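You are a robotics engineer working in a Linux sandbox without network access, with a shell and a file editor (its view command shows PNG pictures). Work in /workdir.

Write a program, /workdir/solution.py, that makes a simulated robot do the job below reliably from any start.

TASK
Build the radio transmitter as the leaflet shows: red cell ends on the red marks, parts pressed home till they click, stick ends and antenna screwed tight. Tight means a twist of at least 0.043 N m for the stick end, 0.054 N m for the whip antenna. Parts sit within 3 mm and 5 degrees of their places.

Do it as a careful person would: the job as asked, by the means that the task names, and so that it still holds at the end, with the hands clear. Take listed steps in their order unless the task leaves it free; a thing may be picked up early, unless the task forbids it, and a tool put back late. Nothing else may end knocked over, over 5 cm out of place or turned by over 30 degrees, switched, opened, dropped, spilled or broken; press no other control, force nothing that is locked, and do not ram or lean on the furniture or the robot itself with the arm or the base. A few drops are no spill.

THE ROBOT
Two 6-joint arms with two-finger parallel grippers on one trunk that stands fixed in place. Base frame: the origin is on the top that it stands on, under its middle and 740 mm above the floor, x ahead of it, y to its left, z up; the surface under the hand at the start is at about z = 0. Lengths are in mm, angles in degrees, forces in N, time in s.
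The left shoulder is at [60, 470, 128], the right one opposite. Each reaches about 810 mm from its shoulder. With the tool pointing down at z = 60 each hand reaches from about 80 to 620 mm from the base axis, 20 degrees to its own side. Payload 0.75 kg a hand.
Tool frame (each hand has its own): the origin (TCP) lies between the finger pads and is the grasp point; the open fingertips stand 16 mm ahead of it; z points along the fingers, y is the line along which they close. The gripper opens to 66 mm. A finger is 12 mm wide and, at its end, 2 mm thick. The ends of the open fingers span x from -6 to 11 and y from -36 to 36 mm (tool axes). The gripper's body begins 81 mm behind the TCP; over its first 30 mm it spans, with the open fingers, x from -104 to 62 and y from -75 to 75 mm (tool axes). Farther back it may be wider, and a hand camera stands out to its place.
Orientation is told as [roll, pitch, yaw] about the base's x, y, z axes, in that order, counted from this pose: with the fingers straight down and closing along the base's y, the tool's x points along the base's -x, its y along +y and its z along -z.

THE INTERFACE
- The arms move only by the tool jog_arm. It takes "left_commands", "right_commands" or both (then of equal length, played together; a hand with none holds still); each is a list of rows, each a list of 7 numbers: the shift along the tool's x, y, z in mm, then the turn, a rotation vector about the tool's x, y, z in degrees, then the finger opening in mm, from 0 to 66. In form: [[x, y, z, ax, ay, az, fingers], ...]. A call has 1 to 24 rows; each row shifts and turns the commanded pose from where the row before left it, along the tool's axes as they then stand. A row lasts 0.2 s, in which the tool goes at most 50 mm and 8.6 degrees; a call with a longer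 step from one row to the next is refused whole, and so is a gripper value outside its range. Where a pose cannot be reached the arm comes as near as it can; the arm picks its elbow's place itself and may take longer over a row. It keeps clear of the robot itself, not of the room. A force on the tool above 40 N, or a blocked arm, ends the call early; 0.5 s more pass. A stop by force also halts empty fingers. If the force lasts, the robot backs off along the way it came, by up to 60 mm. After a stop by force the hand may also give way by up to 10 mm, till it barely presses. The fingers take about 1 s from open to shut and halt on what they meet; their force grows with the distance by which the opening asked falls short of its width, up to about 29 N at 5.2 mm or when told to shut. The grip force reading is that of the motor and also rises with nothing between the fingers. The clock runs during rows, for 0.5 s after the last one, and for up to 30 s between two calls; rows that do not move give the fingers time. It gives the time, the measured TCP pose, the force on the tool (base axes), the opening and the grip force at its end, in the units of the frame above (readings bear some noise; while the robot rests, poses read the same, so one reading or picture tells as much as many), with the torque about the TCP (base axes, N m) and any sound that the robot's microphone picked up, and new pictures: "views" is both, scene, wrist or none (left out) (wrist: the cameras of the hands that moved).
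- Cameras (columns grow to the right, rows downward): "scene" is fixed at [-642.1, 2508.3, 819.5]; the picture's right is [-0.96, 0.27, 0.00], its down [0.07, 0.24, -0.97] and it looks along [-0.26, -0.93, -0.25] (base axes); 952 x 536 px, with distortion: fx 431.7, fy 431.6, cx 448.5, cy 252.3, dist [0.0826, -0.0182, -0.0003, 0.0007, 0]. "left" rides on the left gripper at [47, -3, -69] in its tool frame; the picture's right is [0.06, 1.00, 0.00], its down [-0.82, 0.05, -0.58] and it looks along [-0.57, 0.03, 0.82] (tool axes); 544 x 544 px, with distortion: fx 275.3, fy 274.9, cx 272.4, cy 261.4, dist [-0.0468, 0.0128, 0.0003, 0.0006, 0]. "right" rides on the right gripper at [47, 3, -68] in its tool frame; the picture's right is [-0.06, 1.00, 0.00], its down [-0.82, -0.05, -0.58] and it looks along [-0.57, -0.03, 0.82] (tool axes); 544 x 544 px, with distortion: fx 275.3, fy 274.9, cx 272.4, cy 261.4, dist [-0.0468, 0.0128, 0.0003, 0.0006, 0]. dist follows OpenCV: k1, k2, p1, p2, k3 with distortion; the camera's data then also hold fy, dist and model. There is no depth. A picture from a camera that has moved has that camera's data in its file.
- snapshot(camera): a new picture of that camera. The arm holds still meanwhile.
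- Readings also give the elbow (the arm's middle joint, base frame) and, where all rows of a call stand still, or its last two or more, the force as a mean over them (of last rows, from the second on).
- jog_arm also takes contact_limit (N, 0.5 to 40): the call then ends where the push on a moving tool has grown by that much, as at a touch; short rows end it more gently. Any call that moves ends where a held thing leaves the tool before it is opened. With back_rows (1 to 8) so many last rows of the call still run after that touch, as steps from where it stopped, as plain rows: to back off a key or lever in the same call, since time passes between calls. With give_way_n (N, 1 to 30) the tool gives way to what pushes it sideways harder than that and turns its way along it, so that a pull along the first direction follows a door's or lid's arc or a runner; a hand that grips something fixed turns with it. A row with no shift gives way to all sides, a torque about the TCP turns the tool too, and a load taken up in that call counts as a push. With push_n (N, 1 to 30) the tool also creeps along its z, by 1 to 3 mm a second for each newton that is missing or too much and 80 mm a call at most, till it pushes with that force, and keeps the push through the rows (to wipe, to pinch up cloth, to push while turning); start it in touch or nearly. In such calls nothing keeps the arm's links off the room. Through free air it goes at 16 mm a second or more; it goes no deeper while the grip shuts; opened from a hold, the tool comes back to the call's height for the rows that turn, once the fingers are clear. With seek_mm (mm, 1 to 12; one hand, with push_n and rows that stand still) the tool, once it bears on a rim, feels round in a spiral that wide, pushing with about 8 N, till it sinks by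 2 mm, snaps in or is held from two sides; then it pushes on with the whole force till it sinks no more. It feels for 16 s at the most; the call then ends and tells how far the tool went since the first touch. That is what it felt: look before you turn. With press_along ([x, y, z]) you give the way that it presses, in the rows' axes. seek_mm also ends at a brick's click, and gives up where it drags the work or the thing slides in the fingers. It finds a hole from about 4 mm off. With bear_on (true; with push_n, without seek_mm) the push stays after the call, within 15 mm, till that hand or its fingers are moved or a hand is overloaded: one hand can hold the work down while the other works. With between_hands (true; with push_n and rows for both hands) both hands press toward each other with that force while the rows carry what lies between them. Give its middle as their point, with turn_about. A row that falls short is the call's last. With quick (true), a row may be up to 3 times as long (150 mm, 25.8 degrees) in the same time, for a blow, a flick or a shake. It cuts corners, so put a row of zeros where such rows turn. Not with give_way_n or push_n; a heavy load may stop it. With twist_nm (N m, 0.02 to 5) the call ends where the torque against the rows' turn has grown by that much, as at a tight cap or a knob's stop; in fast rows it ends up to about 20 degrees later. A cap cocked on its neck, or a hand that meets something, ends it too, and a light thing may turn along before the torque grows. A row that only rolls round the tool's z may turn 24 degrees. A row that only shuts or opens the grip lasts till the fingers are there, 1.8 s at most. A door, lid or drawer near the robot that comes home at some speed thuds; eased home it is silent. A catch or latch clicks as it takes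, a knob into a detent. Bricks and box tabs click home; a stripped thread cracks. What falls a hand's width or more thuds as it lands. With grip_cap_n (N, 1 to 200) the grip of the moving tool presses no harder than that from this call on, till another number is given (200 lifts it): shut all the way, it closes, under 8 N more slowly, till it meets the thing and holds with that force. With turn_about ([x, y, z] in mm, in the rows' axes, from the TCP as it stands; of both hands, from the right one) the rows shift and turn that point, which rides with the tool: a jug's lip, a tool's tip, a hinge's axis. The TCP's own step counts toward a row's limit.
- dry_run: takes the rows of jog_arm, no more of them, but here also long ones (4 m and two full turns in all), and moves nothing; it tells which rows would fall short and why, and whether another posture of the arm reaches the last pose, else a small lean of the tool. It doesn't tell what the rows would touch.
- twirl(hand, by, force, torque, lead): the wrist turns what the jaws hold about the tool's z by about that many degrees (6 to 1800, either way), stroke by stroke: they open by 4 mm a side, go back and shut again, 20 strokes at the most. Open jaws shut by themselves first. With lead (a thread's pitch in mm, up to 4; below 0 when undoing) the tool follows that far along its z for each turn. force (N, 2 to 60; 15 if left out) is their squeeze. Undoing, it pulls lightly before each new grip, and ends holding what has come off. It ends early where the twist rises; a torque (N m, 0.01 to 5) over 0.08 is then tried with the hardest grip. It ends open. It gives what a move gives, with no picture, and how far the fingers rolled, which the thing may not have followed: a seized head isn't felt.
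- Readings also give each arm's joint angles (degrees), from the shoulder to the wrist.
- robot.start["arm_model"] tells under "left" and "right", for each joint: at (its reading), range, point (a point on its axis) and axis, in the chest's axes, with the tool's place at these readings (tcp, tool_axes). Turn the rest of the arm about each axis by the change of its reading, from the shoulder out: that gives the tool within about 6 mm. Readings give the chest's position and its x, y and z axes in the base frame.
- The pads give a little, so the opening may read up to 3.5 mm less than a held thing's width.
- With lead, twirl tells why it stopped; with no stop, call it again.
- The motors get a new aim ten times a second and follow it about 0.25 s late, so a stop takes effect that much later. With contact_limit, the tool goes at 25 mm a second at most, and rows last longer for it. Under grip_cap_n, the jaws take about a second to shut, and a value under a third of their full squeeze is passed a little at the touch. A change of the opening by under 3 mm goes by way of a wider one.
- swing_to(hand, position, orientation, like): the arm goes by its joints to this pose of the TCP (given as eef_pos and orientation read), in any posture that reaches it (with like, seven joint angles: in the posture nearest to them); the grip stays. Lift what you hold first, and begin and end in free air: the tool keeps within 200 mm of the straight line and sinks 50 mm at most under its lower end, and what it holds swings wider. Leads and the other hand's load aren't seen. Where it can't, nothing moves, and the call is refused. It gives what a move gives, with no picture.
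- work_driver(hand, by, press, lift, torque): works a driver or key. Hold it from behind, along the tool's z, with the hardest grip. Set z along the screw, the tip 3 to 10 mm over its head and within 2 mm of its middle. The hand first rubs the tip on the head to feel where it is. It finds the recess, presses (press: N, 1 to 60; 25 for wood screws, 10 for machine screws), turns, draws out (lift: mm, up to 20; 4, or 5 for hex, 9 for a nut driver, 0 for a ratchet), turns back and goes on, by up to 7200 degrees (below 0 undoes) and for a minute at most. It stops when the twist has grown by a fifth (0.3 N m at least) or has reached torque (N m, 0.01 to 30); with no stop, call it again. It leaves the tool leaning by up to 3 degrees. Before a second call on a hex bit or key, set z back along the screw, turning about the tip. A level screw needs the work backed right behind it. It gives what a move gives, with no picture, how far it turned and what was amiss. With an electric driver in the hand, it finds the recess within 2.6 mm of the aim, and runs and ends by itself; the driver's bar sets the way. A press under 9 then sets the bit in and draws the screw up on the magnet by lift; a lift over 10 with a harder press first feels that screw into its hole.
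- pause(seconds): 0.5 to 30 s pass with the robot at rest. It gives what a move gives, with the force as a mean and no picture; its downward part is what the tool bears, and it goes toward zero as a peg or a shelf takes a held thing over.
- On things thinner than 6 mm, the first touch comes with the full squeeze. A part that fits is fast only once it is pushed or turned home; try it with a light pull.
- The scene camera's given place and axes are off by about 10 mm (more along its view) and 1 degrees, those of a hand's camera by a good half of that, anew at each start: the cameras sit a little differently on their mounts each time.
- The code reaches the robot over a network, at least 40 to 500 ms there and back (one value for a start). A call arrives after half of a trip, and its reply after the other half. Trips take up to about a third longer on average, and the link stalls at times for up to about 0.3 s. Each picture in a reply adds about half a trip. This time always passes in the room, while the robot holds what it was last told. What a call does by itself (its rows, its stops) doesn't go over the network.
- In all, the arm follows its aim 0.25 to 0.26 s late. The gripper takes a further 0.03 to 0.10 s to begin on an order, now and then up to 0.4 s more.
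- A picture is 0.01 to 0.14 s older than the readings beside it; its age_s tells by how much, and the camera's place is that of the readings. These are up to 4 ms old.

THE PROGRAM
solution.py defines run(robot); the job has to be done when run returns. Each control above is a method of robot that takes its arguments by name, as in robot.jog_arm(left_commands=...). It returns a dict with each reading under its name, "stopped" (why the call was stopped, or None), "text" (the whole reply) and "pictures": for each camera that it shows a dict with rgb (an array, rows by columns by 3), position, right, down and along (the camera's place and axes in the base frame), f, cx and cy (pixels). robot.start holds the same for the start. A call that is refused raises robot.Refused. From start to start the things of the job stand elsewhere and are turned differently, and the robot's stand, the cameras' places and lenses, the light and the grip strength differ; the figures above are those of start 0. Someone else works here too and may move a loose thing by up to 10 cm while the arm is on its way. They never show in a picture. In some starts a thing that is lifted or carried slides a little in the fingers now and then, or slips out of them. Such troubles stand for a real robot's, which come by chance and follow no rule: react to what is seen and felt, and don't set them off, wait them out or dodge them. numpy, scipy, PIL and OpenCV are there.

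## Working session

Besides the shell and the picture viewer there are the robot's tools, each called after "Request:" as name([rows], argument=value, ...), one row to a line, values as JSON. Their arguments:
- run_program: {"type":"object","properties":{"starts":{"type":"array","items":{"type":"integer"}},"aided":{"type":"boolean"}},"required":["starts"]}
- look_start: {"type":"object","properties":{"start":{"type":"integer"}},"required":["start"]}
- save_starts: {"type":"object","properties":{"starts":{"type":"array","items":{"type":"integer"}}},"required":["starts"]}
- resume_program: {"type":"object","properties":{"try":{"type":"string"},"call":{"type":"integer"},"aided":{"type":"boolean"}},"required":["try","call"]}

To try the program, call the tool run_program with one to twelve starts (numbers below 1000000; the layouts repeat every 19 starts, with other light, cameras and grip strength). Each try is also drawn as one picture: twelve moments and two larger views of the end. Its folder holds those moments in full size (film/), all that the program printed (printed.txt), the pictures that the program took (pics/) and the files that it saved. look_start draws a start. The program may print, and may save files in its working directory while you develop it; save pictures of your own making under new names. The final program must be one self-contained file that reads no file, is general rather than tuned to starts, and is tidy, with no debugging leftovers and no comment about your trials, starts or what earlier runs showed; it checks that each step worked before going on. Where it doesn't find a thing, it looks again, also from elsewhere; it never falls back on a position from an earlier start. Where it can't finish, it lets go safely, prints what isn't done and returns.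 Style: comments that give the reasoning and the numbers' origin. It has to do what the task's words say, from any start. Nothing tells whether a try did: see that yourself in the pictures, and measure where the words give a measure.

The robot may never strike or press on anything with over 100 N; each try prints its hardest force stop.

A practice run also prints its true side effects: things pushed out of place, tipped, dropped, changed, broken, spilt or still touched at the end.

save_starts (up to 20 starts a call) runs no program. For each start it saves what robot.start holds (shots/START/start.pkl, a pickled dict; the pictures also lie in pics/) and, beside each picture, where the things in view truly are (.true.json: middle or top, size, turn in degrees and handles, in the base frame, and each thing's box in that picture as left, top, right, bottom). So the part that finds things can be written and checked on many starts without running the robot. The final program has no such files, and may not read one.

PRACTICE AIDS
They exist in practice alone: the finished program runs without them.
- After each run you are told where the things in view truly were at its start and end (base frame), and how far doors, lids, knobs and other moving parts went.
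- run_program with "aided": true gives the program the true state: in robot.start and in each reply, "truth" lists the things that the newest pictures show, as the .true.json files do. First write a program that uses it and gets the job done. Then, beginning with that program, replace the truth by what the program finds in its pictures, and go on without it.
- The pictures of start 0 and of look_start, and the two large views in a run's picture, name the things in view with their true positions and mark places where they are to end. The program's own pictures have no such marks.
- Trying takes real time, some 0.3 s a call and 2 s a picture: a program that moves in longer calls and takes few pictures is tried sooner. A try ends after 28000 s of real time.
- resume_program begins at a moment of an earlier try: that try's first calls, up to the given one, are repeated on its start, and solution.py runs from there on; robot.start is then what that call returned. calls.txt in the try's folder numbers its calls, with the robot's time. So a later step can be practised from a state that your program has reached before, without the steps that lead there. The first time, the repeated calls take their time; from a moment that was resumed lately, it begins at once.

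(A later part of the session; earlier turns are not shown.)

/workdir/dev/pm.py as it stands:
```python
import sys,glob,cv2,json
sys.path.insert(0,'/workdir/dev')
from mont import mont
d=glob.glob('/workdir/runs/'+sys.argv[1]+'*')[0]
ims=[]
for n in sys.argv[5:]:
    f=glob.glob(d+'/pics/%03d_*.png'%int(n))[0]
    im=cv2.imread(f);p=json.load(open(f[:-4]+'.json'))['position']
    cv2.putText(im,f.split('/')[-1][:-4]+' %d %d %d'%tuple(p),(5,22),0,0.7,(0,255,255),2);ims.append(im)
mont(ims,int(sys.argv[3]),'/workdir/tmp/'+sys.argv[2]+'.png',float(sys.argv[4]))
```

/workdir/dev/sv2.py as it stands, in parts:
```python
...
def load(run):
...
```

View /workdir/tmp/a.png

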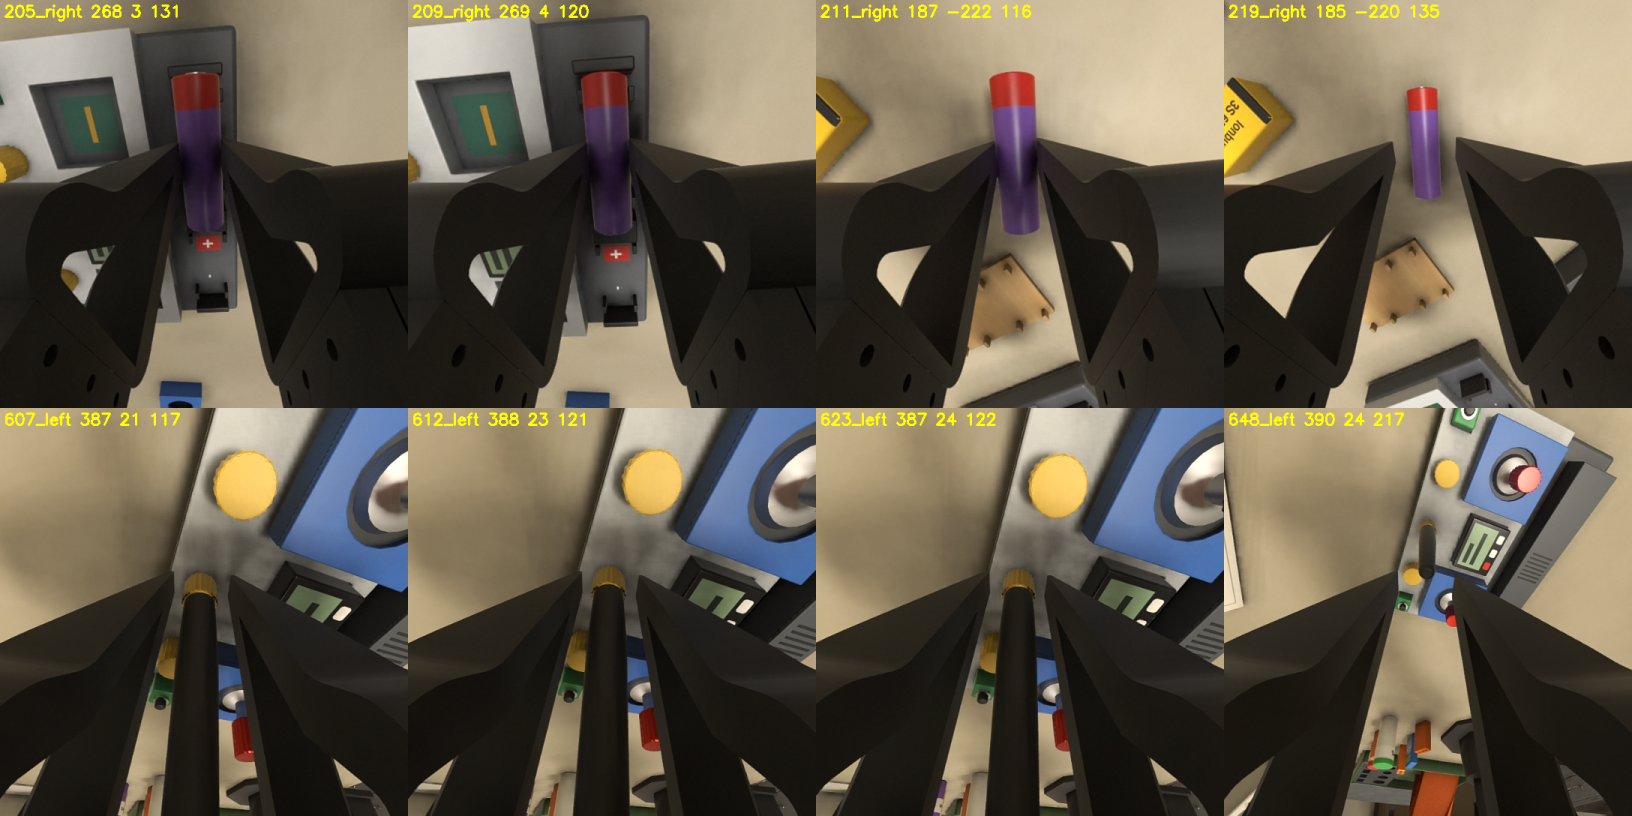

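View /workdir/tmp/b.png

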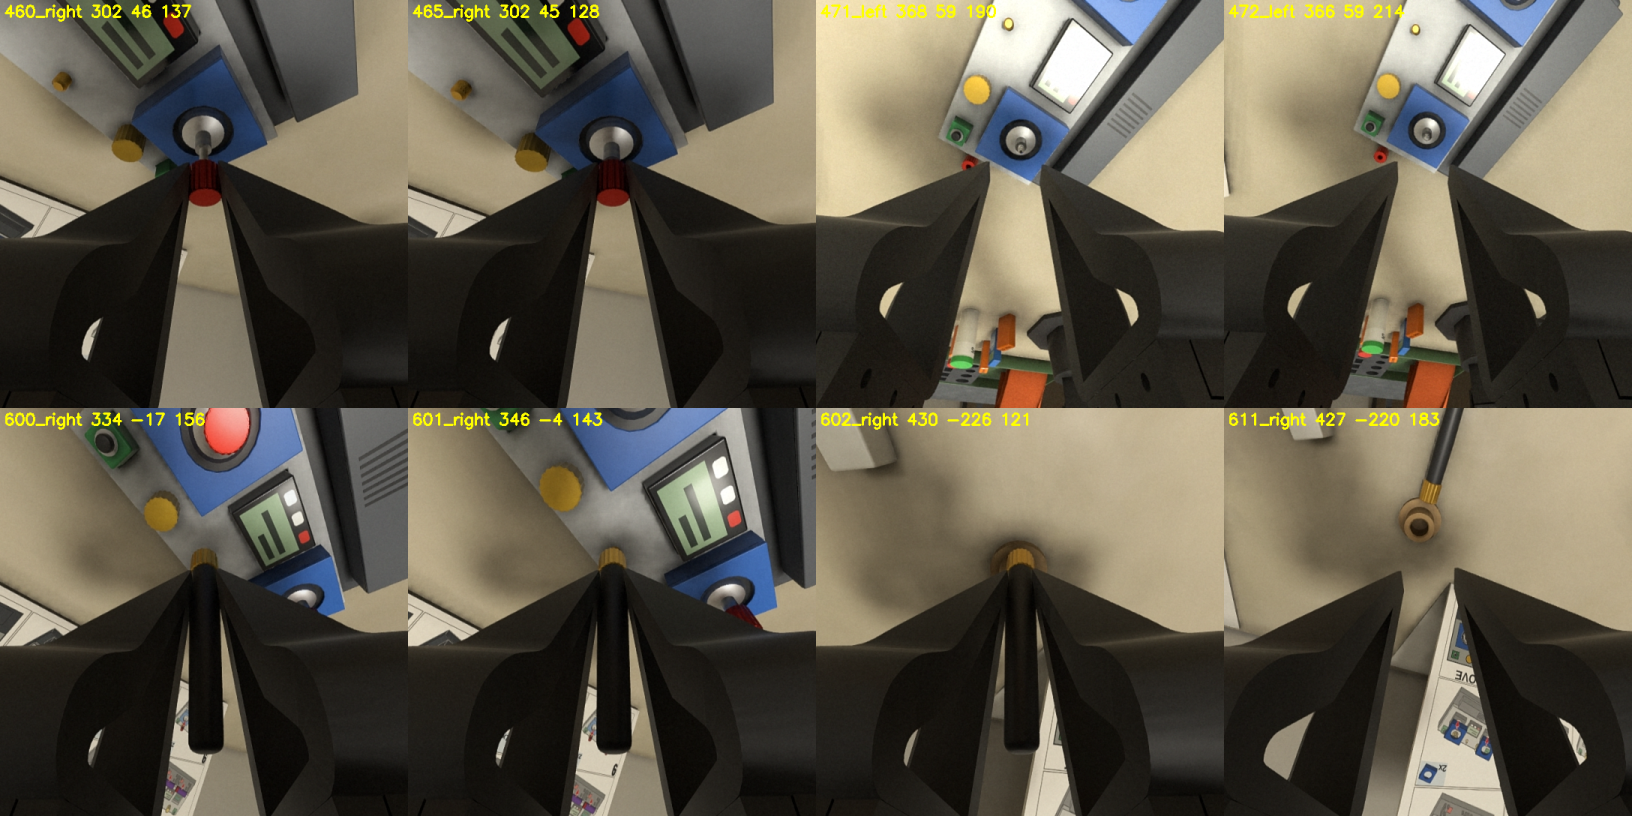

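```bash
cd /workdir; cat runs/0{27,30,31,32,33,34,35,36,46}_start*/printed.txt 2>/dev/null | cut -c1-90 | sort | uniq -c | sort -rn; grep -l "pose is out of reach" runs/*/printed.txt; cat runs/046_start407/pics/209_right.json | head -c 900; echo; python - <<'P'
import glob,json
for s,lo,hi in ((407,196,221),(404,590,603)):
    d=f'runs/046_start{s}'
    fs=sorted([f for f in glob.glob(d+'/pics/*.json') if 'scene' not in f and 'true' not in f],key=lambda f:int(f.split('/')[-1].split('_')[0]))
    for f in fs:
        if lo<=int(f.split('/')[-1].split('_')[0])<=hi:
            j=json.load(open(f));print(f.split('/')[-1],j['position'],j['along'],j['right'])
P
```

```text
     53 The transmitter is built.
      9 Trouble: a pose is out of reach.
      8 Trouble: the wheel is not where it was.
      7 Trouble: the button is not where it was.
      4 Trouble: the wheel does not go into its place.
      4 Trouble: the cell is not where it was.
      3 Trouble: the wheel is not in the fingers.
      3 Trouble: the cell is not in the fingers.
      2 Trouble: the right arm fell short: stopped in row 1 (right hand): the held thing left the 
      2 Not done: wheel not fitted, cell not fitted, cell not fitted, cover not fitted, gimbal not
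      2 Not done: cell not fitted, cell not fitted, cover not fitted, gimbal not fitted, gimbal no
      2 Giving up: the step with the wheel keeps failing.
      1 Trouble: the stick end is not where it was.
      1 Trouble: the stick end has not stayed in its place.
      1 Trouble: the screen is not where it was.
      1 Trouble: the right arm fell short: stopped in row 9 (right hand): the held thing left the 
      1 Trouble: the right arm fell short: stopped in row 8 (right hand): the force on the tool pa
      1 Trouble: the right arm fell short: stopped in row 5 (right hand): the force on the tool pa
      1 Trouble: the right arm fell short: stopped in row 4 (right hand): the force on the tool pa
      1 Trouble: the right arm fell short: stopped in row 3 (right hand): the force on the tool pa
      1 Trouble: the right arm fell short: stopped in row 21 (right hand): the held thing left the
      1 Trouble: the left arm was stopped: stopped in row 9 (left hand): the held thing left the t
      1 Trouble: the left arm fell short: stopped in row 13 (left hand): the held thing left the t
      1 Trouble: the fingers have lost the antenna.
      1 Trouble: the cover is not where it was.
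      1 Trouble: the cover has not stayed in its place.
      1 Trouble: the case is not where it was.
      1 Trouble: something keeps the hand from the wheel.
      1 Not done: button not fitted, wheel not fitted, wheel not fitted, cell not fitted, cell not
      1 Giving up: the step with the button keeps failing.
runs/022_start45/printed.txt
runs/022_start46/printed.txt
runs/027_start102/printed.txt
runs/029_start109/printed.txt
runs/029_start110/printed.txt
runs/031_start211/printed.txt
runs/031_start216/printed.txt
runs/036_start318/printed.txt
runs/036_start319/printed.txt
runs/036_start321/printed.txt
runs/038_start11/printed.txt
runs/041_start12/printed.txt
runs/046_start404/printed.txt
runs/046_start407/printed.txt
{"position": [269.0, 4.7, 120.3], "right": [-0.9958, -0.0352, -0.0847], "down": [-0.0674, 0.9073, 0.4149], "along": [0.0623, 0.4189, -0.9059], "f": 275.3, "cx": 272.4, "cy": 261.4, "fy": 274.9, "dist": [-0.0468, 0.0128, 0.0003, 0.0006, 0], "model": "radial", "age_s": 0.039}
200_right.json [270.8, -12.8, 114.3] [0.0432, 0.5789, -0.8143] [-0.9954, -0.0456, -0.0851]
203_right.json [268.1, 3.0, 127.1] [0.0589, 0.4167, -0.9072] [-0.9958, -0.0396, -0.0828]
204_right.json [268.3, 2.6, 129.4] [0.0629, 0.4123, -0.9088] [-0.9958, -0.0356, -0.085]
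205_right.json [268.3, 3.3, 131.9] [0.0648, 0.4174, -0.9064] [-0.9958, -0.0318, -0.0858]
209_right.json [269.0, 4.7, 120.3] [0.0623, 0.4189, -0.9059] [-0.9958, -0.0352, -0.0847]
211_right.json [187.4, -222.0, 116.5] [0.2136, 0.2957, -0.9311] [-0.8906, 0.4506, -0.0613]
219_right.json [185.0, -220.4, 135.4] [0.2184, 0.3006, -0.9284] [-0.8929, 0.4453, -0.0659]
221_left.json [258.9, 179.6, 331.6] [0.3842, -0.4233, -0.8205] [0.7639, 0.6448, 0.0251]
591_right.json [440.5, -220.9, 177.1] [0.5938, 0.3241, -0.7365] [-0.4761, 0.8793, 0.003]
599_right.json [438.9, -223.4, 180.2] [0.5928, 0.3164, -0.7405] [-0.4664, 0.8845, 0.0045]
600_right.json [334.8, -17.0, 156.9] [0.422, 0.485, -0.7659] [-0.7512, 0.6601, 0.0042]
601_right.json [346.0, -4.8, 143.5] [0.4213, 0.475, -0.7726] [-0.7477, 0.664, 0.0005]
602_right.json [430.1, -226.8, 121.7] [0.5573, 0.3046, -0.7724] [-0.4738, 0.8807, 0.0054]
```

```bash
cd /workdir; python dev/pm.py 046_start402 a 5 0.7 245 252 253 255 256; ls runs/046_start408/pics/*.png | sed 's/.*\///' | sort -n | tail -16 | tr '\n' ' '; cat src/f_survey.py
```

```text
478_right.png 479_right.png 480_right.png 481_right.png 484_right.png 489_right.png 492_right.png 498_right.png 503_right.png 508_right.png 515_right.png 531_right.png 545_right.png 557_right.png 570_right.png 575_right.png # ---------------------------------------------------------------- charts of the table

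PITCH = 2.0  # mm between the points of a chart
CHART_HEIGHT = 9  # half of a part's height
CHART = np.dstack(np.broadcast_arrays(*np.mgrid[-40:760:PITCH, -600:660:PITCH], CHART_HEIGHT))  # all in reach
COLOUR_PLANE = unit([[1, -1, 0], [1, 1, -2]])  # log colours without their brightness


def footprint(length, width, yaw, radius):
    """A turned rectangle on a square piece of chart."""
    x, y = np.mgrid[-radius:radius + 1, -radius:radius + 1] * PITCH
    cosine, sine = np.cos(np.radians(yaw)), np.sin(np.radians(yaw))
    return (abs(x * cosine + y * sine) <= length / 2) & (abs(y * cosine - x * sine) <= width / 2)


def mean_over(image, area):
    return cv2.filter2D(image, -1, area / area.sum())


def trial_yaws(length, width):
    """Enough turns of a footprint that one of them fits to within some 5 mm at its ends."""
    if length > 1.3 * width:
        return range(0, 180, 8 if length > 100 else 15)
    return [0, 30, 60] if length > 35 else [0]


class Chart:
    """A picture laid out over the table, with its colours told relative to the table's."""

    def __init__(self, picture):
        self.picture = picture
        points = apply(inverse(picture.camera), CHART)
        pixels, ranges = picture.project(points), np.linalg.norm(points, axis=-1)
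        # Rays flatter than 35 degrees show things behind one another.
        seen = picture.shows(pixels) & (points[..., 2] > 0.55 * ranges) & (picture.camera[2, 3] > 0.57 * ranges)
        self.window = ndimage.find_objects(ndimage.maximum_filter(seen, 21).astype(int))[0]
        self.seen = seen[self.window]
        tones = np.log(picture.sample(pixels[self.window]) + BLACK_LEVEL)
        sample = tones[self.seen][::7]
        table = np.median(sample, axis=0)
        for _ in range(3):  # the table's colour is the commonest
            apart = np.linalg.norm((sample - table) @ COLOUR_PLANE.T, axis=1)
            table = np.median(sample[apart <= np.percentile(apart, 40)], axis=0)
        self.colour = (tones - table) @ COLOUR_PLANE.T
        self.strength = np.linalg.norm(self.colour, axis=-1)
        # Shadows darken the table by up to 0.5 and glare pales it by 0.05; grey things differ by 0.15.
        self.covered = np.maximum(ramp(self.strength, 0.06, 0.1), ramp((table - tones).mean(-1), 0.55, 0.75))

    def likeness(self, colour):
        """How far each point has a colour; without one, how far it is grey, black or white."""
        if colour is None:
            return self.covered * ramp(self.strength, 0.35, 0.25) * ramp(self.colour[..., 1], 0.06, 0.02)
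        hue, strength = colour
        along, across = np.moveaxis(self.colour @ turn(Z * hue)[:2, :2], -1, 0)
        return ramp((along - 2.5 * abs(across)) / strength, 0.3, 0.5)

    def patches(self, size, colour, count=4):
        """The likeliest patches of a size and colour with bare table round them: merits and poses."""
        like, radius = self.likeness(colour), int((np.hypot(*size[:2]) / 2 + 22) / PITCH)
        # More of the same colour next to a patch means a larger thing; grey neighbours are common.
        inner = np.where(self.seen, like, 0).astype(np.float32)
        outer = np.where(self.seen, like * (2 if colour else 0.5) + self.covered / 2, 0.5).astype(np.float32)
        yaws, merits = trial_yaws(*size[:2]), []
        for yaw in yaws:
            # Seen aslant, a part spills over its footprint; so the ring round it begins 6 mm out.
            core, near, far = (footprint(size[0] + more, size[1] + more, yaw, radius) for more in (-2, 12, 28))
            merits.append(mean_over(inner, core) - mean_over(outer, far & ~near))
        best = np.max(merits, axis=0)
        for _ in range(count):
            row, column = np.unravel_index(best.argmax(), best.shape)
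            if best[row, column] < 0.3:
                return
            yaw = yaws[np.argmax([merit[row, column] for merit in merits])]
            yield float(best[row, column]), level(*CHART[self.window][row, column, :2], 0, yaw)
            cv2.circle(best, (int(column), int(row)), int((size[1] / 2 + 12) / PITCH), 0, -1)


class Clutter:
    """Where the table is not bare, apart from the kit.  Pictures do not tell how tall that is.

    So it is taken as 35 mm tall at its edge, rising inward like the leaflets' slope of 54 degrees.
    What covers 40 by 100 mm may be a leaflet's easel, which rises all the way back between upright sides.
    """

    def __init__(self, charts=(), blocks=()):
        seen, bare = np.zeros((2, *CHART.shape[:2]), bool)
        for chart in charts:  # any picture that shows a point bare settles it; paper differs by 0.07
            seen[chart.window] |= chart.seen
            plain = np.linalg.norm(cv2.blur(chart.colour, (3, 3)), axis=-1) < 0.04
            bare[chart.window] |= chart.seen & plain & (chart.covered < 0.5)
        for x, y, yaw, half_x, half_y, _ in blocks:  # these are known better than by their outline
            local = apply(inverse(level(x, y, 0, yaw)), CHART)
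            bare |= (abs(local[..., 0]) < half_x + 10) & (abs(local[..., 1]) < half_y + 10)
        taken = ndimage.binary_closing(ndimage.binary_opening(seen & ~bare, iterations=2), iterations=5)
        depth = PITCH * (ndimage.distance_transform_edt(taken) - ndimage.distance_transform_edt(~taken))
        easels = ndimage.binary_dilation(ndimage.binary_opening(taken, np.ones((20, 50))), np.ones((1, 5)))
        # They face the robot, so they rise along x; small gaps in them are paper of the table's hue.
        back = PITCH * np.logical_or.accumulate(easels).cumsum(0) * (depth > -20)
        self.heights = 35 * ramp(depth, -7, 0) + 1.4 * np.maximum(depth, back)
        self.free = PITCH * ndimage.distance_transform_edt(seen & ~taken)

    @staticmethod
    def index(points):
        cells = np.rint((np.asarray(points)[..., :2] - CHART[0, 0, :2]) / PITCH).astype(int)
        return tuple(np.clip(cells, 0, np.array(CHART.shape[:2]) - 1).T)

    def room(self, point):
        """How far a point is from anything that was not seen to be bare table."""
        return self.free[self.index(point)]

    def risk(self, points):
        """The cost of bringing the hand's points so low: 1 for 12 mm into the guessed heights."""
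        return (np.clip((self.heights[self.index(points)] - points[:, 2]).max(), 0, 96) / 12) ** 2
```

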